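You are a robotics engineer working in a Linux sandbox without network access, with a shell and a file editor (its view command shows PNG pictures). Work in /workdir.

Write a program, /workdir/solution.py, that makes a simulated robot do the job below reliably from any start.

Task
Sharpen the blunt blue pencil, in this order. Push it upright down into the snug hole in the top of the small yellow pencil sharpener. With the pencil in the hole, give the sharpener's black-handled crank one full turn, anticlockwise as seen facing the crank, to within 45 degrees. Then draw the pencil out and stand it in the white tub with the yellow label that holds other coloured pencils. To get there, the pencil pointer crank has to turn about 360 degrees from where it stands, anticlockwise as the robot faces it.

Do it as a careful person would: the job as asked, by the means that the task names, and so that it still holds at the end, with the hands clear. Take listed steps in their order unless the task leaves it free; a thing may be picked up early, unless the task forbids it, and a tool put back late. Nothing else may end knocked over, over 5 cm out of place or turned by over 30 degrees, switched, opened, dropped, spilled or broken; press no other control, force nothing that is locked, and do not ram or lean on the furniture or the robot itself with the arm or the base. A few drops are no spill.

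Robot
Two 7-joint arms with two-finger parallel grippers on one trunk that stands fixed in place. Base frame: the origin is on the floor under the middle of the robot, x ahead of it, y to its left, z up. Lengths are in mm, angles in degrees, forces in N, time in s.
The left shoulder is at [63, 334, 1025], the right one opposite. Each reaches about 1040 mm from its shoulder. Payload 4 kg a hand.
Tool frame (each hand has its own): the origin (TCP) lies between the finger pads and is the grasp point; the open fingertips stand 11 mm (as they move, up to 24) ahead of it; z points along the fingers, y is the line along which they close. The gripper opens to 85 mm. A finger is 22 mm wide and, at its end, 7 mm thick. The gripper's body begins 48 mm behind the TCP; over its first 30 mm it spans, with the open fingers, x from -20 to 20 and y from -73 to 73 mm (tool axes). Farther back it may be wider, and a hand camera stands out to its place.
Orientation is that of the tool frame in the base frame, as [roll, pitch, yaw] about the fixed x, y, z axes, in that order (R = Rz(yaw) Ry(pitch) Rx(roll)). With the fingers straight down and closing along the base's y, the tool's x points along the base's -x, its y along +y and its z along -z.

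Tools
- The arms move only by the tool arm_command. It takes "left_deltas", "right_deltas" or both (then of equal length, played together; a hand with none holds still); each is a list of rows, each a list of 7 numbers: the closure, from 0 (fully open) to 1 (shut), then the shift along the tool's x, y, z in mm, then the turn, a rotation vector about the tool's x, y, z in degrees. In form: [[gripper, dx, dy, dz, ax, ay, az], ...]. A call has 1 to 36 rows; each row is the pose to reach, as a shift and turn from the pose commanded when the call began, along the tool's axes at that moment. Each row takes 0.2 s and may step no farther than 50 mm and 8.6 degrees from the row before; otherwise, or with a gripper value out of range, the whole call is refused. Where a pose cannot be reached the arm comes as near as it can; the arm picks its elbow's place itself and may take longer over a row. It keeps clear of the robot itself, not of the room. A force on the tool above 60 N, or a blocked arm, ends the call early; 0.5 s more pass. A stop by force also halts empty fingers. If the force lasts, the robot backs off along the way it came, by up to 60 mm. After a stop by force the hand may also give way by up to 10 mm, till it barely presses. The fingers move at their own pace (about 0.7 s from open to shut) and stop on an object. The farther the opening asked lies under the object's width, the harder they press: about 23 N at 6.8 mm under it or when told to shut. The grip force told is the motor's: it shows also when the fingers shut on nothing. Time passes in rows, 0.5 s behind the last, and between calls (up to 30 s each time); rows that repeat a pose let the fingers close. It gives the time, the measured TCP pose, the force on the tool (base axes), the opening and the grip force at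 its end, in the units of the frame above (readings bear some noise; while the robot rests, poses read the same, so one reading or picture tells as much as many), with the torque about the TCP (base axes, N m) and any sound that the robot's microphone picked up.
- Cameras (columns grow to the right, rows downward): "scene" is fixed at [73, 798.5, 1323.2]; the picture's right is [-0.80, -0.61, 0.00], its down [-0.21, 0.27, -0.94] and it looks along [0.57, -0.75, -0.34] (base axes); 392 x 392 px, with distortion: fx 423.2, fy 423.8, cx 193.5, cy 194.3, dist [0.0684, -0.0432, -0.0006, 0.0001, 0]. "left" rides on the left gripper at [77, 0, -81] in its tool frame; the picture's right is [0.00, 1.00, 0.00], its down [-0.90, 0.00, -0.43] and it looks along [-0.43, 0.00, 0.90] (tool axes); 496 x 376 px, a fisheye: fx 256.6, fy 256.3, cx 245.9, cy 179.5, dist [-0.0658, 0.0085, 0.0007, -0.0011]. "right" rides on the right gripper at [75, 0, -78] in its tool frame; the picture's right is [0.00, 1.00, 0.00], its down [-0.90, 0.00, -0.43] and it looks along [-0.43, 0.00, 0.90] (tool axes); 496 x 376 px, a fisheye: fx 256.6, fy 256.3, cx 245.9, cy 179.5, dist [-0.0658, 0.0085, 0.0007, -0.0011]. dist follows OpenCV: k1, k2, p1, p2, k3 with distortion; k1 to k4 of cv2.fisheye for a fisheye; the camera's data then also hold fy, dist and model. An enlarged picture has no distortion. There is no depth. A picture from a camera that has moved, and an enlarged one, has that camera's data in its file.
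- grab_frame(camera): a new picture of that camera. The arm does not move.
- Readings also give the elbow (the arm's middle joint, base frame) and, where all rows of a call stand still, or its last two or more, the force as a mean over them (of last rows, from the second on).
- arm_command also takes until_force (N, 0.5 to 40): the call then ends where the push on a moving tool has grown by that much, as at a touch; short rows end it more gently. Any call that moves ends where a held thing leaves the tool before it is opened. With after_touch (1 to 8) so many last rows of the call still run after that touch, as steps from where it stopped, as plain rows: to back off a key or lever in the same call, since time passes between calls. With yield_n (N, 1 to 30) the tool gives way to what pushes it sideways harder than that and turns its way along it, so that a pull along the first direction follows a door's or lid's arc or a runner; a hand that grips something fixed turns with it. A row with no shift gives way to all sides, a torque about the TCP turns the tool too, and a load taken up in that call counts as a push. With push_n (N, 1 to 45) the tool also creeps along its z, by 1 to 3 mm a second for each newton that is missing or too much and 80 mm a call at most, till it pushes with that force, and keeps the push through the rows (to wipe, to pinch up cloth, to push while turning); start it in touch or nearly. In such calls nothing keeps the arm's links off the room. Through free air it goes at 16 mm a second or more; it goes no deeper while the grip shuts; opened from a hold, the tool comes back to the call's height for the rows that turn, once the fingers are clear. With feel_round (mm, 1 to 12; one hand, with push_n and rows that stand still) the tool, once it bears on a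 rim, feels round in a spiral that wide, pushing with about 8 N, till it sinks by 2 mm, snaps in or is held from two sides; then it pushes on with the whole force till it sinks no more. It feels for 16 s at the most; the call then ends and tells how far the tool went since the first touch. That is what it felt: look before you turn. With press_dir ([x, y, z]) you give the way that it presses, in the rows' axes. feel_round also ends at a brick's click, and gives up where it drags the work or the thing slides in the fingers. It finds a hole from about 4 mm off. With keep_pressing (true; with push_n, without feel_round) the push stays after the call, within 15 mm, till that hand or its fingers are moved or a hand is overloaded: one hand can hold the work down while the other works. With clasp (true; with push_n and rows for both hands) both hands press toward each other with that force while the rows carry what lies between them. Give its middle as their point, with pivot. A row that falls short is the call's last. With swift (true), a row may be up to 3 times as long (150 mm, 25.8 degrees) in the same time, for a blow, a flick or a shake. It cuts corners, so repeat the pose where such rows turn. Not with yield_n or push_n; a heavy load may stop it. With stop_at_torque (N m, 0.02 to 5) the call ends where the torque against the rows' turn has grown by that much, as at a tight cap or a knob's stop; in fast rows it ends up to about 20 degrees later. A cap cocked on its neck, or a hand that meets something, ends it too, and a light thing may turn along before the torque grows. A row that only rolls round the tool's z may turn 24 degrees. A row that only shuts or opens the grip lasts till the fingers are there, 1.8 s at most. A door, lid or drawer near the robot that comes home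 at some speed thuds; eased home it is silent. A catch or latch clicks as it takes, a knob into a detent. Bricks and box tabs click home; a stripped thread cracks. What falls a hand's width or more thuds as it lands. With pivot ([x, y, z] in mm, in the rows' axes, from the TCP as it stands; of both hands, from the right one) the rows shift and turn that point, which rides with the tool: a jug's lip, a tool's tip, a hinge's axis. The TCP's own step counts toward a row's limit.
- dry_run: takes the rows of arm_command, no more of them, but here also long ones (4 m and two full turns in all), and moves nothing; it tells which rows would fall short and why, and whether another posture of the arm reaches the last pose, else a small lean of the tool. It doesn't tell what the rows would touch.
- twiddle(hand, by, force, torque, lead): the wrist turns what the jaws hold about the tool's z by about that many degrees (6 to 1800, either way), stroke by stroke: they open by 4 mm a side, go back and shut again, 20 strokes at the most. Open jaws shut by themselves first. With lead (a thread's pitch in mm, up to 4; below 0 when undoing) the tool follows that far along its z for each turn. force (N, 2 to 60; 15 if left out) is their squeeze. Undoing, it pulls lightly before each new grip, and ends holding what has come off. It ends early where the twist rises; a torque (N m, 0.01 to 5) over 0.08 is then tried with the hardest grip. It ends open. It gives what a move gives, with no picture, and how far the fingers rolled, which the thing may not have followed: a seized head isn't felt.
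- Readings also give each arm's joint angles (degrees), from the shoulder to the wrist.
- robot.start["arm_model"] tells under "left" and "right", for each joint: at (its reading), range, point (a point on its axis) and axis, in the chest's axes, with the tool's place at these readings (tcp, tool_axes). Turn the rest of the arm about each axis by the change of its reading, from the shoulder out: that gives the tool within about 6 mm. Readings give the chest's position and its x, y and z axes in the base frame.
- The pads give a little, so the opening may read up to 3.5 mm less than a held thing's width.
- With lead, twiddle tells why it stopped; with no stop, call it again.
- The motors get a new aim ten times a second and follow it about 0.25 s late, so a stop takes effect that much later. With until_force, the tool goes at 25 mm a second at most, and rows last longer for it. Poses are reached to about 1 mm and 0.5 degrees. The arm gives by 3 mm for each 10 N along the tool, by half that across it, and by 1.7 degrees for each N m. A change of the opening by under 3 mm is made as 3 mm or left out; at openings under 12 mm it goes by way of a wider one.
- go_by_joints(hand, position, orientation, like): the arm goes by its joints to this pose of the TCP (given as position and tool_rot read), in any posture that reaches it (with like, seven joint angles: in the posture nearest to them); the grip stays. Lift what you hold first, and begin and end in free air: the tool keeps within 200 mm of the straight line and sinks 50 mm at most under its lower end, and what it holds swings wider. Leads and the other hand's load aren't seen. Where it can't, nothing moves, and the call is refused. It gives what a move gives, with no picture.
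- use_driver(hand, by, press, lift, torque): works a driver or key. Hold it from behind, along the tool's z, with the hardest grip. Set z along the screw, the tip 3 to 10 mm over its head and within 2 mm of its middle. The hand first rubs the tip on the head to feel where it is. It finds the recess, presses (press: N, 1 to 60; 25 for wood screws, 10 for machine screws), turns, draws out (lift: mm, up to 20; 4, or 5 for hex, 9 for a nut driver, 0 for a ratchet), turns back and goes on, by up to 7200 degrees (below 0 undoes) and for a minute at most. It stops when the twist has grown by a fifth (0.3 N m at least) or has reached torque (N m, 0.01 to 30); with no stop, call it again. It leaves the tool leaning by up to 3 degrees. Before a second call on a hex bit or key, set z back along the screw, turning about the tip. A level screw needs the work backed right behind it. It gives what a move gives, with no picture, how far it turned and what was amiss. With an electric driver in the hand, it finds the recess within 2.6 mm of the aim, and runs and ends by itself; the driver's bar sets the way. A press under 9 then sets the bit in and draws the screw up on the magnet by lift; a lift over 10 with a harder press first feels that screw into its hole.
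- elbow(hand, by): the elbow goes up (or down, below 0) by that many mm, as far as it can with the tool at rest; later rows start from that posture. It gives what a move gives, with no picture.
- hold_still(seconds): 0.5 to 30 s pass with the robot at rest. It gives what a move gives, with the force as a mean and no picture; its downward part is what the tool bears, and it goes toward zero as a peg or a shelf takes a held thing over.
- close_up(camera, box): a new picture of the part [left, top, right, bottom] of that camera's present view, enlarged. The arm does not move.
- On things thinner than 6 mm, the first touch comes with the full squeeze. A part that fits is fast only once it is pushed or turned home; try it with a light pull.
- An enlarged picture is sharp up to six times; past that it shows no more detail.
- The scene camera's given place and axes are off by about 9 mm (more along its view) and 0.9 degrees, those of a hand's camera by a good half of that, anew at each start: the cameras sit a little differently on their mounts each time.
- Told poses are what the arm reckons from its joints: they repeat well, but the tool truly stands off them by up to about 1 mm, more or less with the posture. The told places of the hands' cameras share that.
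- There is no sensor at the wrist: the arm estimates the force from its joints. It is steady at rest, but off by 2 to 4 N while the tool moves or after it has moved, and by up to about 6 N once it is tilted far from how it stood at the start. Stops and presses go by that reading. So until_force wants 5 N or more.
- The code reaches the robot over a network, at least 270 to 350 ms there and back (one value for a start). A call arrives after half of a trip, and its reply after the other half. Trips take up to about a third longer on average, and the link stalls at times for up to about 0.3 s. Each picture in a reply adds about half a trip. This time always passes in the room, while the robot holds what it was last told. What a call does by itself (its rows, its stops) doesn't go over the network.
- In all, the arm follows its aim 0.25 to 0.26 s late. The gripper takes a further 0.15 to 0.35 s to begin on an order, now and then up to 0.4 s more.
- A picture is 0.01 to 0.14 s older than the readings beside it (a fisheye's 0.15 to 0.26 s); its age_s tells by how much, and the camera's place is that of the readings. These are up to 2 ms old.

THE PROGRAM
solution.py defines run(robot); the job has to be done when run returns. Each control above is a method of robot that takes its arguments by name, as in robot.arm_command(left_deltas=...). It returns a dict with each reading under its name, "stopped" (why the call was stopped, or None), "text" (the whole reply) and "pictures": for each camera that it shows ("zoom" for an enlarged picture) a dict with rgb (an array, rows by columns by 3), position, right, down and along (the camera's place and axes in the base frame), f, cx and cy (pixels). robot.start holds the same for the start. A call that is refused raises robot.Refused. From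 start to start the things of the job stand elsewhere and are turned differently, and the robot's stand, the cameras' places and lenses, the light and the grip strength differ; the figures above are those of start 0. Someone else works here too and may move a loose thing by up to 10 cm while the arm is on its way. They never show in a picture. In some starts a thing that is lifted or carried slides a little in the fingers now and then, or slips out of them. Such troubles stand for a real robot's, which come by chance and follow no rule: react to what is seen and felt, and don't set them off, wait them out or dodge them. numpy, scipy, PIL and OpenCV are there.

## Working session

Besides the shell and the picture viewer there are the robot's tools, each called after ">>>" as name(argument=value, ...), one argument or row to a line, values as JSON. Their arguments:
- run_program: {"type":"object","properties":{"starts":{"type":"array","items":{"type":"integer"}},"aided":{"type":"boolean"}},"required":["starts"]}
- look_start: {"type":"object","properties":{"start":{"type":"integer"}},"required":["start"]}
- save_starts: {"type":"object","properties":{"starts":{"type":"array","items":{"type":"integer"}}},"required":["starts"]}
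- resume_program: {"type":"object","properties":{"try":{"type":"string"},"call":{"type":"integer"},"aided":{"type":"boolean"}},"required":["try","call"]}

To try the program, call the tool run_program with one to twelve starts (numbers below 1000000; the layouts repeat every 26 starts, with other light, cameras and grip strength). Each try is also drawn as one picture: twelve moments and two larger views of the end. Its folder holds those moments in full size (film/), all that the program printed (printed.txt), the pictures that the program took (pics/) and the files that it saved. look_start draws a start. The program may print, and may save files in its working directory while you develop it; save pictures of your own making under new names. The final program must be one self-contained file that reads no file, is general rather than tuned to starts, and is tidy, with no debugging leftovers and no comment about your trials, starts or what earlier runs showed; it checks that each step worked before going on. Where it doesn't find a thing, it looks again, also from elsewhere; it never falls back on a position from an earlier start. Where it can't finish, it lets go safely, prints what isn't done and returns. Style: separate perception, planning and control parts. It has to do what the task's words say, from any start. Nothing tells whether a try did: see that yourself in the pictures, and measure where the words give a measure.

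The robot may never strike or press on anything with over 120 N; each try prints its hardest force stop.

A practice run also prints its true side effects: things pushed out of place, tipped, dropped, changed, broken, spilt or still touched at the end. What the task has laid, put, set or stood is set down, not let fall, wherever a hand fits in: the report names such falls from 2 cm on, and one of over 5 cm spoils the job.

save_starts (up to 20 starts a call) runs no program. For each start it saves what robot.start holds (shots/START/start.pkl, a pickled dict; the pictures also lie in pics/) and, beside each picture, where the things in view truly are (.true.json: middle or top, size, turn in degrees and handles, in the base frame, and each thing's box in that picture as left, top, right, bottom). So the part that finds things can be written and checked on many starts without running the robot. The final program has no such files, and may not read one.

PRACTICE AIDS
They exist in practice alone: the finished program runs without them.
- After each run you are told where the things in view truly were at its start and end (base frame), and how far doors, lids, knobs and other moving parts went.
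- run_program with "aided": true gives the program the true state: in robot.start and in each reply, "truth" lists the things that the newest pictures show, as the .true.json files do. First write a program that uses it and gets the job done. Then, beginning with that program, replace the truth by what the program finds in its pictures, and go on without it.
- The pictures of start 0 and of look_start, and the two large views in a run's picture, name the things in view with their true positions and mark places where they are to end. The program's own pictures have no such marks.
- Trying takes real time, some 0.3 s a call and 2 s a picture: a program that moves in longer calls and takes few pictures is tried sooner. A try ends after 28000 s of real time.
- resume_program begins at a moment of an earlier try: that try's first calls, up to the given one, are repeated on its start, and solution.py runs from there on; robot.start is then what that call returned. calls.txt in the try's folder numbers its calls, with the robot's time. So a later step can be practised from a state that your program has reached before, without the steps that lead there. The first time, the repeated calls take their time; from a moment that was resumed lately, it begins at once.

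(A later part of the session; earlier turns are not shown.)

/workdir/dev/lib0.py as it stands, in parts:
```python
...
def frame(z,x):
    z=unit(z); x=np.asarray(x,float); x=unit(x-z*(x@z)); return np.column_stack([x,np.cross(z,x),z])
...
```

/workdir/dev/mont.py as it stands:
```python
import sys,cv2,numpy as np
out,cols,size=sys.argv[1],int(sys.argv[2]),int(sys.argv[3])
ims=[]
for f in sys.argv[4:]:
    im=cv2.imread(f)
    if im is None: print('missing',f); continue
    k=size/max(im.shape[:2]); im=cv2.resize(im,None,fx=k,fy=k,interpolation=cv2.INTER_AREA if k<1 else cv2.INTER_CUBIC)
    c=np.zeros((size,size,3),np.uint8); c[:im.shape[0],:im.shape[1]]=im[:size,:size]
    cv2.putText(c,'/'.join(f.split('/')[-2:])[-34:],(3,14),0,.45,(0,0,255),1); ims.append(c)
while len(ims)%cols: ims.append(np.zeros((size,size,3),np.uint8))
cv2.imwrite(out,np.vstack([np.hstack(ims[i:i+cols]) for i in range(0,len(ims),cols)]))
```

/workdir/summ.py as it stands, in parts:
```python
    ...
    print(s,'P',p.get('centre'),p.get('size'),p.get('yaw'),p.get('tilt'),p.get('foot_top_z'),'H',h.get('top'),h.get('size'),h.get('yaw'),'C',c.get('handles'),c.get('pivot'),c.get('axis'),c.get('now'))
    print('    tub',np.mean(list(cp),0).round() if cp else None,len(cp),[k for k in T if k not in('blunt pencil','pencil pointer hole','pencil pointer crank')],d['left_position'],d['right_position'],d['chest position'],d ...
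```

View /workdir/runs/006_start0/film.png

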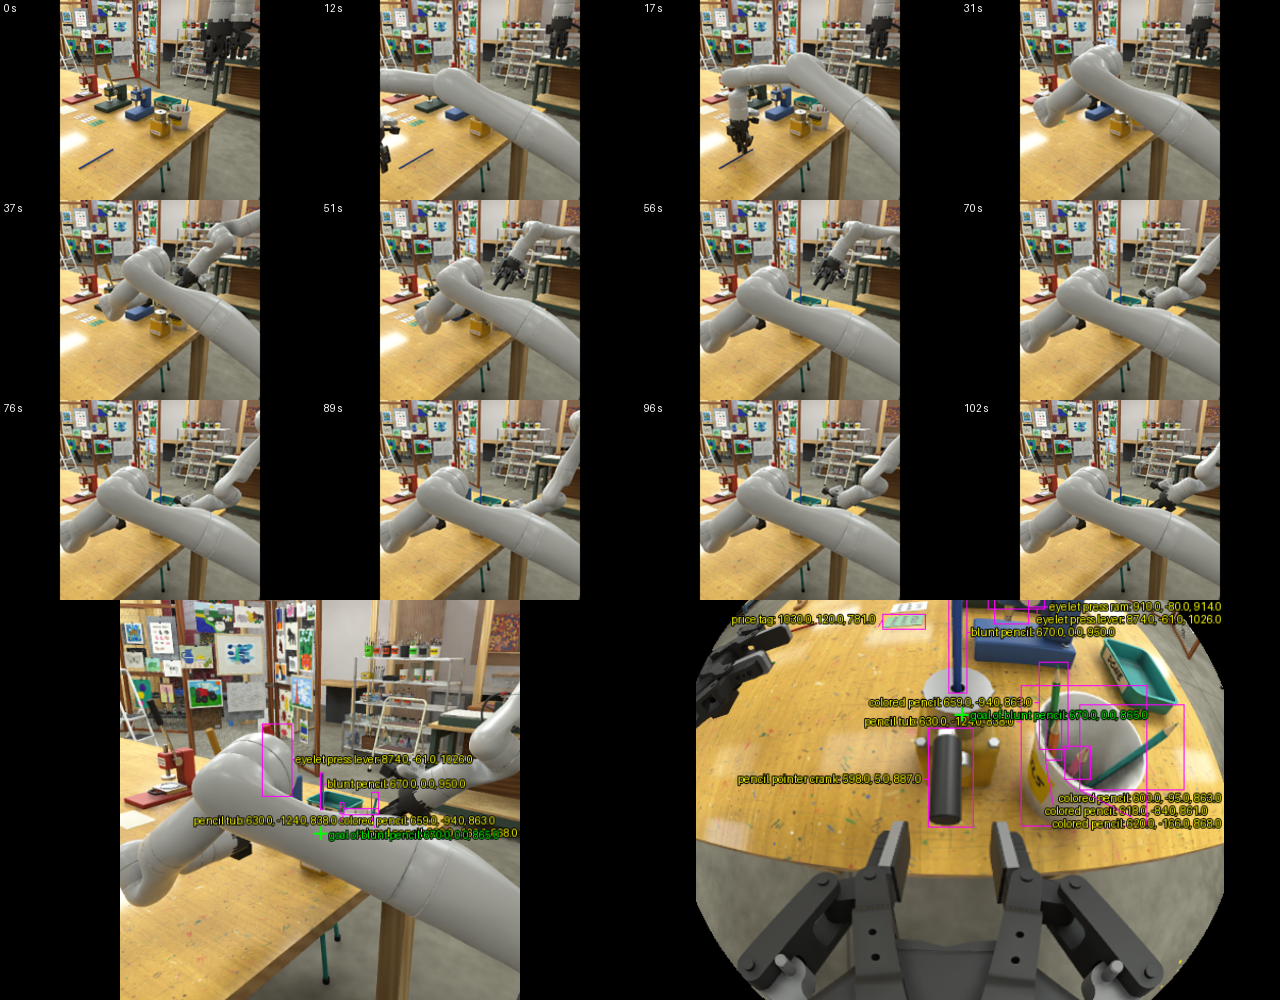

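```bash
cd /workdir/dev && cat > p_geom.py <<'E'
# ---------------------------------------------------------------- geometry

UP = np.array([0.0, 0.0, 1.0])
Pose = namedtuple("Pose", "p R")


def unit(v):
    v = np.asarray(v, float)
    return v / np.linalg.norm(v, axis=-1, keepdims=True)


def turn(axis, degrees):
    return Rotation.from_rotvec(unit(axis) * np.radians(degrees)).as_matrix()


def turn_between(a, b):
    """The smallest rotation that takes direction a to direction b."""
    return Rotation.align_vectors([b], [a])[0].as_matrix()


def angle_of(R):
    return np.degrees(Rotation.from_matrix(R).magnitude())


def level(heading):
    return np.array([np.cos(np.radians(heading)), np.sin(np.radians(heading)), 0.0])


def heading_of(v):
    return np.degrees(np.arctan2(v[1], v[0]))


def wrap(degrees):
    return (degrees + 180.0) % 360.0 - 180.0


def hand_axes(heading, tilt, roll=0.0):
    """Tool axes with the fingers tilted from straight down toward a heading; at roll 0 the camera is on top."""
    return turn(UP, heading) @ turn([0, 1, 0], -tilt) @ np.diag([1.0, -1.0, -1.0]) @ turn(UP, roll)


def shifted(pose, by):
    return Pose(pose.p + by, pose.R)


def swung(pose, R, about):
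    return Pose(about + R @ (pose.p - about), R @ pose.R)


def between(a, b, t):
    spin = Rotation.from_matrix(a.R.T @ b.R).as_rotvec()
    return Pose(a.p + t * (b.p - a.p), a.R @ Rotation.from_rotvec(t * spin).as_matrix())


E
cat > p_kin.py <<'E'
class Kinematics:
    """One arm's joint model, to tell which poses it reaches and in what posture."""

    def __init__(self, start, side):
        model = start["arm_model"][side]
        origin, axes = np.array(start["chest position"]), np.array(start["chest axes"])
        self.at = np.array(model["at"])
        self.axes = unit(np.array(model["axis"]) @ axes)
        self.points = origin + np.array(model["point"]) @ axes
        self.low, self.high = np.array(model["range"]).T
        self.tool = Pose(origin + np.array(model["tcp"]) @ axes,
                         Rotation.from_matrix((np.array(model["tool_axes"]) @ axes).T).as_matrix())
        self.shoulder = self.points[1]
        self.wrist_to_tcp = np.linalg.norm(self.tool.p - self.points[5])
        self.span = np.linalg.norm(self.points[3] - self.shoulder) + np.linalg.norm(self.points[5] - self.points[3])

    def forward(self, joints):
        """The tool's pose and its Jacobian (mm and radians per radian)."""
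        steps = Rotation.from_rotvec(self.axes * np.radians(joints - self.at)[:, None]).as_matrix()
        R, t, axes, points = np.eye(3), np.zeros(3), [], []
        for step, axis, point in zip(steps, self.axes, self.points):
            axes.append(R @ axis)
            points.append(R @ point + t)
            R, t = R @ step, t + R @ (point - step @ point)
        pose = Pose(R @ self.tool.p + t, R @ self.tool.R)
        return pose, np.hstack([np.cross(axes, pose.p - np.array(points)), axes]).T

    def spare_reach(self, pose):
        return self.span - np.linalg.norm(pose.p - self.wrist_to_tcp * pose.R[:, 2] - self.shoulder)

    def solve(self, pose, seed):
        """Joint angles for the pose, near the seed and with the elbow up; None if there are none."""
        joints, scale = np.array(seed, float), np.repeat([1 / 300, 1.0], 3)
        for k in range(60):
            now, jacobian = self.forward(joints)
            error = scale * np.r_[pose.p - now.p, Rotation.from_matrix(pose.R @ now.R.T).as_rotvec()]
            if k > 8 and np.linalg.norm(error) < 0.004:
                return joints
            J = jacobian * scale[:, None]
            inverse = J.T @ np.linalg.inv(J @ J.T + 0.002 * np.eye(6))
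            wish = np.zeros(7)
            wish[2] = -0.4 * np.radians(joints[2]) * (k < 25)
            step = np.degrees(inverse @ (error - J @ wish) + wish)
            joints = np.clip(joints + step / max(1.0, np.abs(step).max() / 25), self.low + 4, self.high - 4)
        return None

    def posture(self, pose, now):
        """The posture for a pose that keeps off the joints' ends and asks the least motion."""
        if self.spare_reach(pose) < 0:
            return None
        bearing = heading_of(pose.p - self.wrist_to_tcp * pose.R[:, 2] - self.shoulder)
        first = self.at[0] + np.sign(self.axes[0][2]) * wrap(bearing - heading_of(self.points[5] - self.shoulder))
        seeds = [now] + [[first, 40, 0, 80, 0, pitch, roll] for pitch in (60, -60) for roll in (-120, 0, 120)]
        found = [q for q in (self.solve(pose, seed) for seed in seeds) if q is not None]

        def cost(q):
            cramped = np.maximum(0, 50 - np.minimum(q - self.low, self.high - q))[[4, 6]].sum()
            return np.abs(q - now).sum() + 8 * cramped + 4 * abs(q[2]) + 10 * max(0, -q[1])
        return min(found, key=cost, default=None)


E
cat > p_ctl.py <<'E'
# ---------------------------------------------------------------- control

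class Trouble(Exception):
    """A step did not work."""


class Arm:
    """Motion, grip and camera of one hand."""

    def __init__(self, robot, side):
        self.robot, self.side = robot, side
        self.outward = 1.0 if side == "left" else -1.0
        self.model = Kinematics(robot.start, side)
        self.reading = robot.start
        self.aim = self.pose
        self.closure = 0.0
        self.mount = np.zeros(6)

    @property
    def pose(self):
        R = Rotation.from_euler("xyz", self.reading[self.side + "_tool_rot"], degrees=True).as_matrix()
        return Pose(np.array(self.reading[self.side + "_position"], float), R)

    @property
    def width(self):
        return self.reading[self.side + "_width"]

    @property
    def joints(self):
        return np.array(self.reading[self.side + "_joint angles"], float)

    def rows(self, poses):
        rows = []
        for pose in poses:
            spin = Rotation.from_matrix(self.aim.R.T @ pose.R).as_rotvec(degrees=True)
            rows.append([float(x) for x in (self.closure, *(self.aim.R.T @ (pose.p - self.aim.p)), *spin)])
        return {self.side + "_deltas": rows}

    def rest(self):
        self.reading = self.robot.hold_still(seconds=0.5)

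    def follow(self, poses, slack=4.0, **options):
        """Plays the poses as rows. True if the hand got to the last one."""
        for first in range(0, len(poses), MAX_ROWS):
            part = poses[first:first + MAX_ROWS]
            self.reading = self.robot.arm_command(**self.rows(part), **options)
            self.aim = part[-1]
            if self.reading["stopped"] or "short" in self.reading["text"]:
                self.rest()
                self.aim = self.pose
                return False
        return True

    def can_follow(self, poses):
        return "fall short" not in self.robot.dry_run(**self.rows(poses))["text"]

    def move(self, *poses, pace=35.0):
        if not self.follow(eased([self.aim, *poses], pace)):
            raise Trouble(f"the {self.side} hand was stopped on its way")

    def travel(self, goal, pace=35.0):
        """A long move through free air, turning the hand the way round that its joints allow."""
        now = self.joints
        posture = self.model.posture(goal, now)
        if posture is None:
            raise Trouble(f"the {self.side} hand cannot reach a pose")
        by_joints = [Pose(between(self.aim, goal, t).p, self.model.forward(now + t * (posture - now))[0].R)
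                     for t in np.linspace(0, 1, 13)[1:-1]] + [goal]
        if self.can_follow(by_joints):
            return self.move(*by_joints, pace=pace)
        print("JOINTS", self.side)
        self.reading = self.robot.go_by_joints(
            hand=self.side, position=goal.p.tolist(), like=posture.tolist(),
            orientation=Rotation.from_matrix(goal.R).as_euler("xyz", degrees=True).tolist())
        self.rest()
        self.aim = self.pose

    def open_to(self, width):
        self.closure = 1.0 - width / FULL_OPENING
        self.follow([self.aim])


def eased(poses, pace):
    """Rows along the poses that start and end gently, at most `pace` mm apart."""
    lengths = [max(np.linalg.norm(b.p - a.p) / pace, angle_of(a.R.T @ b.R) / 8.0, 1e-6)
               for a, b in zip(poses, poses[1:])]
    marks = np.r_[0, np.cumsum(lengths)]
    count = int(np.ceil(marks[-1])) + 3
    speed = np.minimum(np.minimum(np.arange(1, count + 1), np.arange(count, 0, -1)), 4)
    rows = []
    for s in np.cumsum(speed) / speed.sum() * marks[-1]:
        k = min(np.searchsorted(marks, s), len(lengths)) - 1
        rows.append(between(poses[k], poses[k + 1], (s - marks[k]) / lengths[k]))
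    return rows + [poses[-1]]


E
cat > head0.py <<'E'
from collections import namedtuple
import cv2, numpy as np, pickle
from scipy.spatial.transform import Rotation
MAX_ROWS=36; FULL_OPENING=85.0
E
cat > e4.py <<'E'
def run(robot):
    for side in ('left','right'):
        a=Arm(robot,side); s=a.outward
        for (x,y,z),h,t,r in [((480,220,1100),0,0,180),((560,260,1080),0,15,90),((600,200,1060),0,25,0),((480,240,1060),0,55,0),((540,340,1060),-50,45,0)]:
            g=Pose(np.array([x,s*y,z],float),hand_axes(s*h,t,s*r))
            a.travel(g)
            print(side,a.reading['clock'],(a.pose.p-g.p).round(1),round(angle_of(a.pose.R.T@g.R),2),a.joints)
            robot.grab_frame(camera=side)
    print(robot.dry_run(left_deltas=[[0,0,0,10,0,0,0]]))
E
cat head0.py p_geom.py p_kin.py p_ctl.py e4.py > ../solution.py; cd ..; python3 - <<'E'
import pickle,time
exec(open('solution.py').read())
st=pickle.load(open('shots/0/start.pkl','rb'))
for side,s in (('left',1),('right',-1)):
    k=Kinematics(st,side); q=np.array(st[side+'_joint angles']); print(k.span,k.wrist_to_tcp,k.shoulder)
    for (x,y,z),h,t,r in [((480,220,1100),0,0,180),((560,260,1080),0,15,90),((600,200,1060),0,25,0),((480,240,1060),0,55,0),((540,340,1060),-50,45,0)]:
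        g=Pose(np.array([x,s*y,z],float),hand_axes(s*h,t,s*r)); t0=time.time(); q=k.posture(g,q); print(side,q.round(),time.time()-t0)
E
```

```text
735.2200559483997 309.5000161550884 [  63.   334.3 1024.7]
left [ 14.  17.  -1.  77.   0.  87. 165.] 0.04474449157714844
left [10. 16.  1. 83.  2. 66. 80.] 0.04323315620422363
left [ 18.  18.   1.  88.   9.  51. -21.] 0.01823139190673828
left [  24.   -7.   -4.  137.   95.   22. -113.] 0.010995149612426758
left [-30.  15.  -3. 104. 129. -61. -77.] 0.0188751220703125
735.2589403244866 309.5000161550884 [  62.9 -334.6 1024.7]
right [ 13.  17.  -2.  77.   0.  87. 165.] 0.043119192123413086
right [10. 16.  1. 83.  2. 66. 80.] 0.04272913932800293
right [ 18.  18.   1.  88.   9.  51. -22.] 0.017661333084106445
right [  22.   -7.   -6.  137.   95.   22. -113.] 0.01077580451965332
right [-30.  15.  -3. 104. 129. -61. -77.] 0.019107580184936523
```

```bash
cd /workdir/dev && sed -i 's/((480,240,1060),0,55,0),((540,340,1060),-50,45,0)/((620,340,1040),-45,45,0)/' e4.py && cat head0.py p_geom.py p_kin.py p_ctl.py e4.py > ../solution.py
```

```text
(no output)
```

>>> run_program(
  starts=[0],
  aided=true,
)

```text
start 0: the program ran to its end; ended at 35 s after 25 calls; force stops 0; side effects: none; picture: runs/007_start0/film.png
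truly, at the start (base frame, mm): blunt pencil middle [750.0, 335.0, 783.0], turned -180.0 degrees; pencil pointer hole top [670.0, 0.0, 865.0], turned -180.0 degrees; pencil pointer crank middle [598.0, 0.0, 887.0], turned to 0.0 degrees (shut 0.0, open 360.0); colored pencil middle [600.0, -95.0, 863.0], turned -133.0 degrees; colored pencil middle [618.0, -84.0, 861.0], turned -164.0 degrees; colored pencil middle [620.0, -166.0, 868.0], turned -14.0 degrees; colored pencil middle [659.0, -94.0, 863.0], turned 137.0 degrees
truly, at the end (base frame, mm): blunt pencil middle [750.0, 335.0, 783.0], turned -180.0 degrees; pencil pointer hole top [670.0, 0.0, 865.0], turned -180.0 degrees; pencil pointer crank middle [598.0, 0.0, 887.0], turned to 0.0 degrees (shut 0.0, open 360.0); table pencils top [630.0, -124.0, 784.0], turned 167.0 degrees; colored pencil middle [620.0, -166.0, 868.0], turned -14.0 degrees; pencil tub middle [630.0, -124.0, 838.0], turned 167.0 degrees; colored pencil middle [600.0, -95.0, 863.0], turned -133.0 degrees; colored pencil middle [659.0, -94.0, 863.0], turned 137.0 degrees; colored pencil middle [618.0, -84.0, 861.0], turned -164.0 degrees; finished tray middle [870.0, -350.0, 802.0], turned -180.0 degrees; eyelet press lever middle [874.0, -61.0, 1026.0], turned to -0.0 degrees (shut 0.0, open 65.0); eyelet press ram middle [910.0, -80.0, 914.0], slid to -0.0 (shut 0.0, open 20.0)
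truly, parts that move: pencil pointer crank turns from 0 (shut) to 360 (open) degrees: 0 at the start, 0 to 0 on the way, 0 at the end; eyelet press lever turns from 0 (shut) to 65 (open) degrees: -0 at the start, -0 to -0 on the way, -0 at the end; eyelet press ram slides from 0 (shut) to 20 (open) mm: -0 at the start, -0 to -0 on the way, -0 at the end
left 2.9 [ 0.6 -0.3 -0.4] 0.0 [ 20.3  16.6   8.2  76.9  -2.3  86.7 167.7]
left 7.7 [-0.3 -0.2 -0.1] 0.25 [27.4 16.4 24.8 83.8 -6.1 66.5 87.2]
left 12.4 [ 0.2 -0.1  0.1] 0.2 [ 48.6  20.6  44.3  89.1 -13.2  51.5  -3.3]
left 16.5 [0.5 0.7 0.4] 0.1 [-23.3  22.9  -1.3  96.3 -52.9  53.9  97.2]
right 20.1 [ 0.4 -0.3 -0.4] 0.0 [ 15.5  16.7   1.4  76.7  -0.4  86.6 165.9]
right 25.0 [ 0.3 -0.4 -0.1] 0.14 [22.4 16.  17.8 83.8 -3.6 66.  85.4]
right 29.7 [-0.4  0.   0.6] 0.36 [43.1 19.1 35.5 89.1 -7.5 50.6 -7.9]
right 33.8 [0.  0.1 0. ] 0.21 [-28.7  23.3  -9.1  96.1 -49.4  51.6  94.6]
{'stopped': None, 'text': 'every row is in reach', 'every row is in reach': '', 'truth': [{'name': 'blunt pencil', 'centre': [750.0, 335.0, 783.0], 'size': [8.0, 7.0, 170.0], 'yaw': -180.0, 'tilt': 90, 'foot_top_z': [780.0, 787.0]}, {'name': 'pencil pointer hole', 'top': [670.0, 0.0, 865.0], 'size': [13.0, 13.0], 'yaw': -180.0}, {'name': 'pencil pointer crank', 'centre': [598.0, 0.0, 887.0], 'handles': [[580.0, 0.0, 900.0]], 'moves': 'turns', 'axis': [-1.0, 0.0, 0.0], 'pivot': [628.0, 0.0, 855.0], 'now': 0.0, 'shut_open': [0.0, 360.0]}, {'name': 'table pencils', 'top': [630.0, -124.0, 784.0], 'size': [62.0, 62.0], 'yaw': 167.0}, {'name': 'colored pencil', 'centre': [620.0, -166.0, 868.0], 'size': [8.0, 7.0, 171.0], 'yaw': -14.0, 'tilt': 12, 'foot_top_z': [784.0, 953.0]}, {'name': 'pencil tub', 'centre': [630.0, -124.0, 838.0], 'size': [112.0, 112.0, 115.0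], 'yaw': 167.0, 'tilt': 0, 'foot_top_z': [780.0, 895.0]}, {'name': 'colored pencil', 'centre': [600.0, -95.0, 863.0], 'size': [8.0, 7.0, 161.0], 'yaw': -133.0, 'tilt': 12, 'foot_top_z': [784.0, 943.0]}, {'name': 'colored pencil', 'centre': [659.0, -94.0, 863.0], 'size': [8.0, 7.0, 160.0], 'yaw': 137.0, 'tilt': 12, 'foot_top_z': [784.0, 941.0]}, {'name': 'colored pencil', 'centre': [618.0, -84.0, 861.0], 'size': [8.0, 7.0, 157.0], 'yaw': -164.0, 'tilt': 12, 'foot_top_z': [784.0, 939.0]}, {'name': 'finished tray', 'centre': [870.0, -350.0, 802.0], 'size': [160.0, 120.0, 45.0], 'yaw': -180.0, 'tilt': 0, 'foot_top_z': [780.0, 825.0]}, {'name': 'eyelet press lever', 'centre': [874.0, -61.0, 1026.0], 'handles': [[874.0, -41.0, 1082.0]], 'moves': 'turns', 'axis': [-1.0, 0.0, 0.0], 'pivot': [874.0, -100.0, 917.0], 'now': -0.0, 'shut_open': [0.0, 65.0]}, {'name': 'eyelet press ram', 'centre': [910.0, -80.0, 914.0], 'moves': 'slides', 'axis': [0.0, 0.0, -1.0], 'now': -0.0, 'shut_open': [0.0, 20.0]}], 'pictures': {}}
```

```bash
cd /workdir; python3 dev/mont.py pics/m.jpg 4 400 $(ls runs/007_start0/pics/*.png | grep -v 000_)
cat > dev/p_view.py <<'E'
# ---------------------------------------------------------------- perception

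class View:
    """A picture with its camera's model. `mount` corrects the told camera pose: mm and degrees in camera axes."""

    def __init__(self, picture, mount=np.zeros(6)):
        self.picture = picture
        self.rgb = picture["rgb"]
        told = np.column_stack([picture["right"], picture["down"], picture["along"]])
        self.R = told @ Rotation.from_rotvec(mount[3:], degrees=True).as_matrix()
        self.eye = picture["position"] + told @ mount[:3]
        self.focus = np.array([picture["f"], picture.get("fy", picture["f"])])
        self.middle = np.array([picture["cx"], picture["cy"]])
        self.fisheye = picture["dist"] if picture.get("model") == "fisheye" else None

    def bend(self, angle):
        return angle * np.polyval([*self.fisheye[::-1], 1.0], angle ** 2)

    def pixels(self, points):
        local = (np.asarray(points) - self.eye) @ self.R
        if self.fisheye is None:
            return self.middle + self.focus * local[..., :2] / np.maximum(local[..., 2:], 1e-6)
        off = np.linalg.norm(local[..., :2], axis=-1, keepdims=True) + 1e-9
        angle = np.minimum(np.arctan2(off, local[..., 2:]), 1.35)
        return self.middle + self.focus * local[..., :2] / off * self.bend(angle)

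    def rays(self, pixels):
        flat = (np.asarray(pixels) - self.middle) / self.focus
        if self.fisheye is not None:
            off = np.linalg.norm(flat, axis=-1, keepdims=True) + 1e-9
            angles = np.linspace(0, 1.35, 1000)
            flat = flat / off * np.tan(np.interp(off, self.bend(angles), angles))
        return unit(np.concatenate([flat, np.ones_like(flat[..., :1])], axis=-1) @ self.R.T)

    def onto(self, pixels, height):
        rays = self.rays(pixels)
        return self.eye + rays * (height - self.eye[2]) / rays[..., 2:]

    def colours(self, points):
        """The colour seen toward each of a 2-D array of points; black outside the picture."""
        at = self.pixels(points).astype(np.float32)
        return cv2.remap(self.rgb.astype(np.float32), at, None, cv2.INTER_LINEAR)


E
cat > dev/p_cal.py <<'E'
def matched_spots(views):
    """For each pair of views, the pixels in both that show the same spots."""
    sift = cv2.SIFT_create(contrastThreshold=0.01, enable_precise_upscale=True)
    found = []
    for view in views:
        grey = cv2.cvtColor(view.rgb, cv2.COLOR_RGB2GRAY)
        bright = cv2.erode((cv2.blur(grey, (5, 5)) > 70).astype(np.uint8), np.ones((7, 7)))
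        found.append(sift.detectAndCompute(grey, bright))
    pairs = []
    for i, j in combinations(range(len(views)), 2):
        (keys_i, looks_i), (keys_j, looks_j) = found[i], found[j]
        if min(len(keys_i), len(keys_j)) < 2:
            continue
        good = [a for a, b in cv2.BFMatcher().knnMatch(looks_i, looks_j, k=2) if a.distance < 0.85 * b.distance]
        if good:
            pairs.append((i, j, np.array([keys_i[m.queryIdx].pt for m in good]),
                          np.array([keys_j[m.trainIdx].pt for m in good])))
    return pairs


def calibrate(views):
    """The camera's mount error and the table's height that make the views agree on the table's marks."""
    pairs = matched_spots(views)

    def gaps(x):
        seen = [View(view.picture, x[:6]) for view in views]
        return np.vstack([seen[j].pixels(seen[i].onto(a, x[6])) - b for i, j, a, b in pairs])

    def size(x):
        return np.linalg.norm(gaps(x), axis=1)

    guesses = [np.r_[np.zeros(6), z] for z in np.arange(500.0, views[0].eye[2] - 150, 4.0)]
    x = max(guesses, key=lambda guess: np.exp(-(size(guess) / 10) ** 2).sum())
    for limit in (20.0, 6.0, 2.5, 1.5):
        keep = size(x) < limit
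        x = least_squares(lambda y: np.r_[gaps(y)[keep].ravel(), y[:3] / 10, y[3:6]], x,
                          loss="soft_l1", f_scale=limit / 4).x
    print('cal',x.round(2),keep.sum(),len(keep),np.median(size(x)[keep]).round(2),[len(p[2]) for p in pairs])
    return x[:6], x[6]


E
cat > dev/off.py <<'E'
import json,glob,cv2,numpy as np,os
from collections import namedtuple
from itertools import combinations
from scipy.optimize import least_squares
from scipy.spatial.transform import Rotation
def loadpic(f):
    d=json.load(open(f[:-4]+'.json')); d={k:(np.array(v) if isinstance(v,list) else v) for k,v in d.items()}
    d['rgb']=np.ascontiguousarray(cv2.imread(f)[:,:,::-1]); return d
E
cat > dev/t1.py <<'E'
exec(open('dev/off.py').read())
for f in ('p_geom','p_view','p_cal'): exec(open(f'dev/{f}.py').read())
import sys,time
for r in sys.argv[1:]:
  for side in ('left','right'):
    fs=sorted(glob.glob(f'{r}/pics/*_{side}.png'))[1:5]
    t=time.time(); m,z=calibrate([View(loadpic(f)) for f in fs]); 
    v=View(loadpic(fs[2]),m); print(r,side,time.time()-t, v.pixels([670,0,900.]))
E
python3 dev/t1.py runs/007_start0
```

```text
cal [ 1.5000e+00  2.0200e+00 -1.2100e+00 -7.0000e-02  2.5000e-01  3.0000e-02
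  7.7903e+02] 463 1157 0.51 [160, 142, 125, 252, 206, 272]
runs/007_start0 left 0.5690426826477051 [403.29212023 147.76328445]
cal [ 3.8900e+00  1.8000e+00 -1.6400e+01 -1.7000e-01  4.6000e-01 -2.2000e-01
  7.8126e+02] 367 1281 0.45 [185, 195, 176, 253, 212, 260]
runs/007_start0 right 0.5265614986419678 [ 87.19405913 147.08312604]
```

View /workdir/pics/m.jpg

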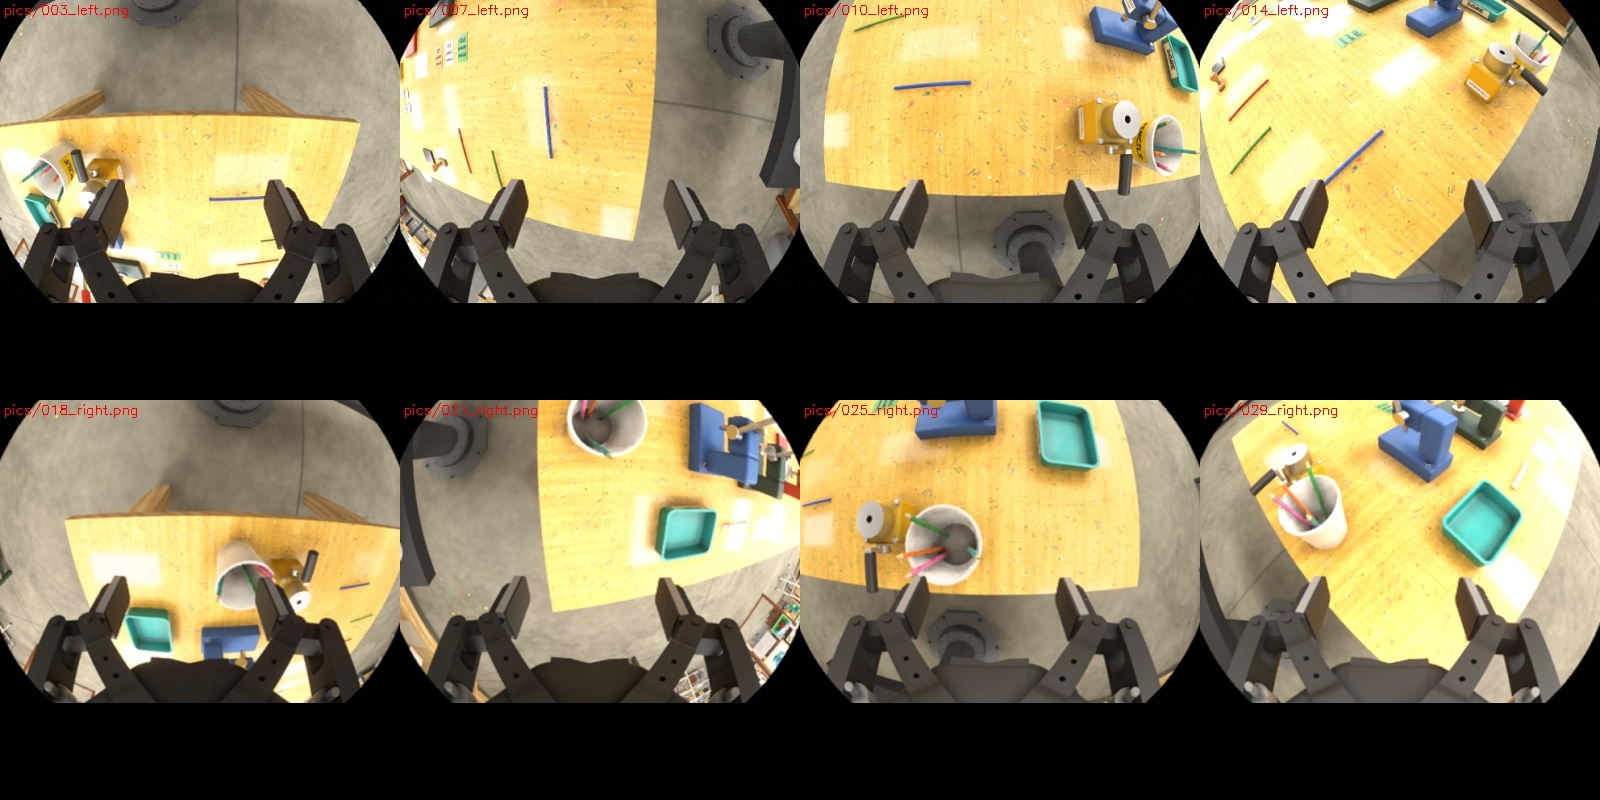

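```bash
cd /workdir/dev && cat > p_const.py <<'E'
"""Sharpen the blue pencil in the crank sharpener and stand it in the pencil tub.

Lengths are in mm and angles in degrees, in the robot's base frame.
"""
from collections import namedtuple
from itertools import combinations

import cv2
import numpy as np
from scipy.optimize import least_squares
from scipy.spatial.transform import Rotation

# The things' own sizes.
PENCIL_LENGTH, PENCIL_WIDTH = 170.0, 7.5
TURRET_HEIGHT, TURRET_RADIUS, HOLE_RADIUS, HOLE_DEPTH = 120.0, 24.0, 5.0, 35.0
CRANK_RADIUS, AXLE_UNDER_TOP = 45.0, 45.0
HANDLE_WIDTH, HANDLE_SPAN = 22.0, (62.0, 118.0)    # the span is counted from the turret's axis
TUB_HEIGHT, TUB_RADIUS, TUB_FLOOR = 115.0, 56.0, 4.0

# The hand.
MAX_ROWS, FULL_OPENING = 36, 85.0
FINGERTIP = 24.0                                   # ahead of the TCP, with the fingers nearly shut


E
cat > p_find.py <<'E'
Rod = namedtuple("Rod", "a b")
Sighting = namedtuple("Sighting", "eye a b")
Crank = namedtuple("Crank", "hub axis angle")      # the axis points at whoever faces the crank
Tub = namedtuple("Tub", "floor taken")             # the floor's middle; the headings in which pencils lean


def is_blue(rgb):
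    return rgb[..., 2] - rgb[..., :2].max(axis=-1) > 0.14 * rgb[..., 2] + 4


def is_black(rgb):
    return (rgb[..., 0] < 125) & (rgb[..., 0] - rgb[..., 2] < 12 + 0.2 * rgb[..., 0]) & (rgb.max(axis=-1) > 0)


def is_pale(rgb):
    return (rgb.min(axis=-1) > 0.66 * rgb.max(axis=-1)) & (rgb.max(axis=-1) > 50)


def plane_grid(view, height, pitch):
    """Points on a level plane around the spot under the camera."""
    reach = min(1.3 * (view.eye[2] - height), 520.0)
    x, y = np.meshgrid(*[np.arange(-reach, reach, pitch) + view.eye[k] for k in (0, 1)], indexing="ij")
    return np.dstack([x, y, np.full_like(x, height)])


def polar_grid(centre, radii, count):
    spokes = np.array([level(h) for h in np.arange(count) * 360 / count])
    return centre + spokes[:, None] * np.asarray(radii)[None, :, None]


def rim_votes(image, radius, step):
    """For each pixel, how much of a circle around it is brighter inside than outside: from -1 to 1."""
    slope_x, slope_y = np.gradient(np.log(cv2.GaussianBlur(image, (0, 0), 1.0) + 30))
    votes = np.zeros_like(image)
    for heading in np.arange(0, 360, 10):
        x, y, _ = level(heading)
        fall = np.clip(-(slope_x * x + slope_y * y) / step, -1, 1) - np.clip(abs(slope_x * y - slope_y * x) / step - 1, 0, 1) / 2
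        votes += np.roll(fall, (-round(radius * x), -round(radius * y)), axis=(0, 1))
    return votes / 36


def share_within(mask, radius):
    size = 2 * int(radius) + 1
    disc = cv2.getStructuringElement(cv2.MORPH_ELLIPSE, (size, size)).astype(np.float32)
    return cv2.filter2D(mask.astype(np.float32), -1, disc / disc.sum())


def best_spot(grid, score):
    at = np.unravel_index(np.argmax(score), score.shape)
    return score[at], grid[at]


def spot_turret(view, table):
    """The best match for a pale disc with a dark hole, at the height of the sharpener's top."""
    grid = plane_grid(view, table + TURRET_HEIGHT, 1.0)
    rgb = view.colours(grid)
    hole, disc = -rim_votes(rgb[..., 2], HOLE_RADIUS, 0.1), rim_votes(rgb[..., 2], TURRET_RADIUS, 0.04)
    near = np.ones((5, 5))
    return best_spot(grid, np.maximum(hole, 0) * cv2.dilate(disc, near) * share_within(is_pale(rgb), 20))


def spot_tub(view, table):
    """The best match for a white rim around a pale inside, at the height of the tub's mouth."""
    grid = plane_grid(view, table + TUB_HEIGHT, 2.0)
    rgb = view.colours(grid)
    return best_spot(grid, rim_votes(rgb[..., 2], TUB_RADIUS / 2, 0.05) * share_within(is_pale(rgb), TUB_RADIUS / 2 - 2))


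def fit_circle(view, centre, radius, slack, bright_inside):
    """The centre of a level circular edge near the guess, at the guess's height; None if there is no such edge."""
    for reach in (slack, radius / 8 + 0.5):
        radii = np.linspace(radius - reach, radius + reach, 61)
        grid = polar_grid(centre, radii, 90)
        blue = cv2.GaussianBlur(view.colours(grid)[..., 2], (0, 0), sigmaX=1.5, sigmaY=0.1)
        fall = np.gradient(blue, axis=1) * (-1 if bright_inside else 1)
        edge = grid[np.arange(90), np.argmax(fall, axis=1), :2]

        def off(c):
            return np.linalg.norm(edge - c[:2], axis=1) - c[2]
        fit = least_squares(lambda c: np.r_[off(c), c[2] - radius], [*centre[:2], radius], loss="soft_l1", f_scale=0.3).x
        fit = least_squares(off, fit, loss="cauchy", f_scale=0.1 + radius / 100).x
        centre = np.array([fit[0], fit[1], centre[2]])
    on_circle = np.mean(np.abs(off(fit)) < 0.25 + radius / 50)
    DBG('circle', centre.round(2), fit[2].round(2), on_circle.round(2))
    return centre if on_circle > 0.55 and abs(fit[2] / radius - 1) < 0.12 else None


def find_hole(view, guess):
    """The middle of the sharpener's hole as this view shows it, at the height of the guess."""
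    disc = fit_circle(view, guess, TURRET_RADIUS, 9.0, True)
    return fit_circle(view, guess if disc is None else disc, HOLE_RADIUS, 3.5, False)


def meeting_point(eyes, targets):
    """The point nearest to the rays from the eyes through the targets."""
    across = [np.eye(3) - np.outer(d, d) for d in unit(np.array(targets) - eyes)]
    return np.linalg.solve(sum(across), sum(A @ eye for A, eye in zip(across, eyes)))


def sight_rod(view, guess, width, belongs, slack):
    """Finds a rod within `slack` of the guess. Gives the ends of its middle line, at about the guess's distance."""
    along = unit(guess.b - guess.a)
    across = unit(np.cross(along, guess.a - view.eye))
    s, t = np.arange(0, np.linalg.norm(guess.b - guess.a), 0.5), np.arange(-slack - width, slack + width, 0.1)
    mask = belongs(view.colours(guess.a + s[:, None, None] * along + t[None, :, None] * across))
    mask = cv2.morphologyEx(mask.astype(np.uint8), cv2.MORPH_CLOSE, np.ones((1, 11)))
    flips = np.diff(np.pad(mask.astype(int), ((0, 0), (1, 1))), axis=1)
    (row, first), (_, last) = np.nonzero(flips == 1), np.nonzero(flips == -1)
    fits = np.abs((last - first) * 0.1 / width - 1) < 0.3
    x, y = s[row[fits]], (t[first[fits]] + t[last[fits] - 1]) / 2
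    if len(x) < 40:
        return None
    picks = np.linspace(0, len(x) - 1, 24).astype(int)
    lines = [np.polyfit(x[[i, j]], y[[i, j]], 1) for i, j in combinations(picks, 2) if x[j] - x[i] > 8]
    for _ in range(2):
        line = max(lines, key=lambda c: np.sum(np.abs(np.polyval(c, x) - y) < 0.45), default=[0, np.inf])
        good = np.abs(np.polyval(line, x) - y) < 0.45
        if good.sum() < 40:
            return None
        lines = [np.polyfit(x[good], y[good], 1)]
    line = lines[0]
    on_line = mask[np.arange(len(s)), np.clip(np.searchsorted(t, np.polyval(line, s)), 0, len(t) - 1)] > 0
    seen = s[on_line & (s > x[good].min() - 4) & (s < x[good].max() + 4)]
    DBG('rod', good.sum(), len(x), line.round(3), seen.min(), seen.max(), np.median((last-first)[fits][good])*.1)
    return Sighting(view.eye, *[guess.a + e * along + np.polyval(line, e) * across for e in (seen.min(), seen.max())])


def rod_from(sightings, width):
    """The rod that sightings from different sides agree on; each end is the farthest out that one of them saw."""
    normals = np.array([unit(np.cross(s.a - s.eye, s.b - s.eye)) for s in sightings])
    along = np.linalg.svd(normals)[2][-1]
    along *= np.sign(along @ (sightings[0].b - sightings[0].a))
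    base = np.linalg.lstsq(np.vstack([normals, along]), [n @ s.eye for n, s in zip(normals, sightings)]
                           + [along @ sightings[0].a], rcond=None)[0]

    def station(eye, point, inward):
        ray = unit(point - eye)
        end_face = width / 2 * abs(ray @ along) / np.linalg.norm(np.cross(ray, along))
        return (meeting_point(np.array([base, eye]), [base + along, point]) - base) @ along + inward * end_face
    return Rod(base + along * min(station(s.eye, s.a, 1) for s in sightings),
               base + along * max(station(s.eye, s.b, -1) for s in sightings))


def handle_point(crank, angle, out=np.mean(HANDLE_SPAN)):
    """The point of the handle's axis that lies `out` from the turret's axis, at a crank angle counted from the top."""
    return crank.hub + out * crank.axis + CRANK_RADIUS * turn(crank.axis, angle) @ UP


def find_crank(views, hole):
    """The crank's axis and angle, from views of its black handle from different sides."""
    hub = hole - AXLE_UNDER_TOP * UP
    guesses = [Crank(hub, -level(heading), angle) for heading in range(-60, 61, 3) for angle in range(-180, 180, 6)]
    outs = np.linspace(HANDLE_SPAN[0] + 6, HANDLE_SPAN[1] - 6, 6)
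    axes = np.array([crank.axis for crank in guesses])[:, None]
    cores = np.array([handle_point(crank, crank.angle, 0) for crank in guesses])[:, None] + outs[:, None] * axes
    score = 0
    for view in views:
        across = unit(np.cross(axes, cores - view.eye))
        for offset, weight in ((-16, -1), (-8, 1), (0, 1), (8, 1), (16, -1)):
            score = score + weight * is_black(view.colours(cores + offset * across)).mean(axis=1)
    rough = guesses[np.argmax(score)]
    DBG('crank rough', rough, score.max())
    guess = Rod(*[handle_point(rough, rough.angle, out) for out in HANDLE_SPAN])
    sightings = [s for s in (sight_rod(view, guess, HANDLE_WIDTH, is_black, 10.0) for view in views) if s]
    normals = [unit(np.cross(s.a - s.eye, s.b - s.eye)) for s in sightings]
    if not any(abs(m @ n) < 0.9 for m, n in combinations(normals, 2)):
        return None

    def misfit(x):
        crank = Crank(hub + x[2] * UP, -level(x[0]), x[1])
        return [n @ (handle_point(crank, x[1], out) - s.eye) for n, s in zip(normals, sightings)
                for out in HANDLE_SPAN] + [x[2] / 3]
    fit = least_squares(misfit, [heading_of(-rough.axis), rough.angle, 0.0])
    DBG('crank', fit.x.round(2), fit.fun.round(2))
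    return Crank(hub + fit.x[2] * UP, -level(fit.x[0]), fit.x[1]) if np.abs(fit.fun).max() < 2.5 else None


def find_lying_pencil(view, table):
    """The longest thin blue streak on the table, which may be only a part of the pencil; None if there is none."""
    grid = plane_grid(view, table + PENCIL_WIDTH / 2, 1.0)
    count, labels, stats, _ = cv2.connectedComponentsWithStats(is_blue(view.colours(grid)).astype(np.uint8))
    rods = []
    for k in np.flatnonzero(stats[1:, cv2.CC_STAT_AREA] > 120) + 1:
        points = grid[labels == k]
        middle = points.mean(axis=0)
        along, across, _ = np.linalg.svd(points - middle, full_matrices=False)[2]
        low, high = np.percentile((points - middle) @ along, [0.3, 99.7])
        if 45 < high - low < 1.25 * PENCIL_LENGTH and np.std((points - middle) @ across) < 3.6:
            rods.append(Rod(middle + low * along, middle + high * along))
    return max(rods, key=length_of, default=None)


def length_of(rod):
    return np.linalg.norm(rod.b - rod.a)


def leaning_pencils(view, mouth, belongs):
    """The headings, seen from right above the tub, along which something of that colour lies inside its rim."""
    rgb = view.colours(polar_grid(mouth, np.arange(30.0, TUB_RADIUS - 6), 120))
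    return 3.0 * np.flatnonzero(belongs(rgb).mean(axis=1) > 0.35)


def is_coloured(rgb):
    shares = rgb / (rgb.sum(axis=-1, keepdims=True) + 30)
    return np.linalg.norm(shares - np.median(shares, axis=(0, 1)), axis=-1) > 0.1


E
python3 - <<'E'
s=open('p_ctl.py').read()
s=s.replace('''        self.mount = np.zeros(6)
''','''        self.mount = np.zeros(6)
        self.lens = robot.start["pictures"][side]
        told = View(self.lens)
        self.camera = Pose(self.aim.R.T @ (told.eye - self.aim.p), self.aim.R.T @ told.R)
''')
s=s.replace('''    def open_to(self, width):''','''    def look(self):
        return View(self.robot.grab_frame(camera=self.side)["pictures"][self.side], self.mount)

    def look_closely(self, target, radius):
        """An enlarged view of what lies within the radius of the target."""
        pose = self.pose
        axes = dict(zip(("right", "down", "along"), (pose.R @ self.camera.R).T))
        view = View({**self.lens, **axes, "position": pose.p + pose.R @ self.camera.p}, self.mount)
        half = np.clip(view.focus[0] * radius / np.linalg.norm(target - view.eye), 36, 150)
        middle = np.clip(view.pixels(target), half, np.array(view.rgb.shape[1::-1]) - 1 - half)
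        box = [int(round(x)) for x in (*(middle - half), *(middle + half))]
        return View(self.robot.close_up(camera=self.side, box=box)["pictures"]["zoom"], self.mount)

    def open_to(self, width):''')
open('p_ctl.py','w').write(s)
s=open('p_cal.py').read()
s=s.replace("print('cal'","DBG('cal'")
open('p_cal.py','w').write(s)
E
cat > dbg.py <<'E'
def DBG(*a):
    with np.printoptions(suppress=True, precision=2, linewidth=200): print('  ',*a)
E
cd ..; cat > dev/t2.py <<'E'
exec(open('dev/off.py').read())
for f in ('p_const','p_geom','p_view','p_cal','p_find','dbg'): exec(open(f'dev/{f}.py').read())
import sys,time
for r in sys.argv[1:]:
  for side in ('left','right'):
    fs=sorted(glob.glob(f'{r}/pics/*_{side}.png'))[1:5]
    m,z=calibrate([View(loadpic(f)) for f in fs]); 
    for f in fs:
        t=time.time(); v=View(loadpic(f),m); DBG(f[-12:],'turret',*spot_turret(v,z),'tub',*spot_tub(v,z),'pencil',find_lying_pencil(v,z),round(time.time()-t,1))
E
python3 dev/t2.py runs/007_start0 | sed 's/array//g'
```

```text
   cal [  1.5    2.02  -1.21  -0.07   0.25   0.03 779.03] 463 1157 0.51 [160, 142, 125, 252, 206, 272]
   003_left.png turret 0.21644501 [653.29 -78.81 899.03] tub 0.4082736 [ 629.79 -120.31  894.03] pencil Rod(a=([751.22, 394.07, 782.78]), b=([750.47, 252.06, 782.78])) 0.7
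   007_left.png turret 0.117856264 [434.37 441.82 899.03] tub 0.34409064 [379.87 124.32 894.03] pencil Rod(a=([751.16, 416.7 , 782.78]), b=([750.81, 250.89, 782.78])) 0.5
   010_left.png turret 0.39619556 [672.6   -6.69 899.03] tub 0.46569243 [ 631.1  -121.19  894.03] pencil Rod(a=([750.79, 417.19, 782.78]), b=([750.84, 251.19, 782.78])) 0.5
   014_left.png turret 0.33914018 [641.16 503.41 899.03] tub 0.41002592 [763.66 174.91 894.03] pencil Rod(a=([750.64, 403.29, 782.78]), b=([750.52, 251.06, 782.78])) 0.5
   cal [  3.89   1.8  -16.4   -0.17   0.46  -0.22 781.26] 367 1281 0.45 [185, 195, 176, 253, 212, 260]
   18_right.png turret 0.5949893 [671.34   3.49 901.26] tub 0.41423574 [ 625.84 -127.01  896.26] pencil None 0.7
   21_right.png turret 0.12308961 [ 448.27 -421.24  901.26] tub 0.40971884 [ 378.77 -119.74  896.26] pencil None 0.6
   25_right.png turret 0.4374499 [671.36   4.86 901.26] tub 0.6914236 [ 630.86 -126.64  896.26] pencil Rod(a=([749.64, 311.73, 785.01]), b=([749.42, 253.24, 785.01])) 0.7
   29_right.png turret 0.23852603 [616.07 -94.81 901.26] tub 0.50269765 [ 763.57 -451.31  896.26] pencil None 0.6
```

```bash
cd /workdir; cat > dev/t3.py <<'E'
exec(open('dev/off.py').read())
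for f in ('p_const','p_geom','p_view','p_cal','p_find','dbg'): exec(open(f'dev/{f}.py').read())
import pickle
M={s:calibrate([View(loadpic(f)) for f in sorted(glob.glob(f'runs/007_start0/pics/*_{s}.png'))[1:5]])[0] for s in ('left','right')}
L=lambda f,s='right':View(pickle.load(open('runs/'+f+'.pkl','rb')),M[s])
vs=[L('003_start0/e_r1'),L('003_start0/e_r3'),L('005_start0/e_r1'),L('005_start0/e_r3')]
hs=[find_hole(v,np.array([670,0,905.])) for v in vs]
h=meeting_point(np.array([v.eye for v in vs]),hs); DBG(h)
cr=find_crank([L('003_start0/e_r3'),L('005_start0/e_r2'),L('003_start0/e_l4','left')],h); DBG(cr)
g=Rod(np.array([670,-20,890.]),np.array([670,-20,970.]))
ss=[sight_rod(v,g,PENCIL_WIDTH,is_blue,12) for v in vs[2:]]; DBG(rod_from(ss,PENCIL_WIDTH))
g=Rod(np.array([640,0,900.]),np.array([530,0,900.]))
ss=[sight_rod(v,g,22,is_black,8) for v in [L('003_start0/e_r3'),L('003_start0/e_l4','left')]]; DBG(rod_from(ss,22))
v=View(loadpic('runs/007_start0/pics/025_right.png'),M['right'])
c=fit_circle(v,np.array([630,-126,895.]),56,8,True); DBG(leaning_pencils(v,c,is_coloured))
fit_circle(v,np.array([630,-126,895.]),52,3,False)
E
python3 dev/t3.py | sed 's/array//g'
```

```text
   cal [  1.5    2.02  -1.21  -0.07   0.25   0.03 779.03] 463 1157 0.51 [160, 142, 125, 252, 206, 272]
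   cal [  3.89   1.8  -16.4   -0.17   0.46  -0.22 781.26] 367 1281 0.45 [185, 195, 176, 253, 212, 260]
   circle [669.61   1.49 905.  ] 24.3 0.27
   circle [670.95   1.15 905.  ] 6.04 0.98
   circle [670.28   0.35 905.  ] 23.68 0.24
   circle [671.37   1.08 905.  ] 6.0 1.0
   circle [673.34   2.33 905.  ] 22.68 0.4
   circle [672.51   0.73 905.  ] 6.02 1.0
   circle [667.59   3.74 905.  ] 24.09 0.37
   circle [669.9    2.55 905.  ] 6.01 1.0Traceback (most recent call last):
  File "/workdir/dev/t3.py", line 8, in <module>
    h=meeting_point(np.array([v.eye for v in vs]),hs); DBG(h)
  File "<string>", line 96, in meeting_point
ValueError: operands could not be broadcast together with shapes (4,) (4,3) 
```

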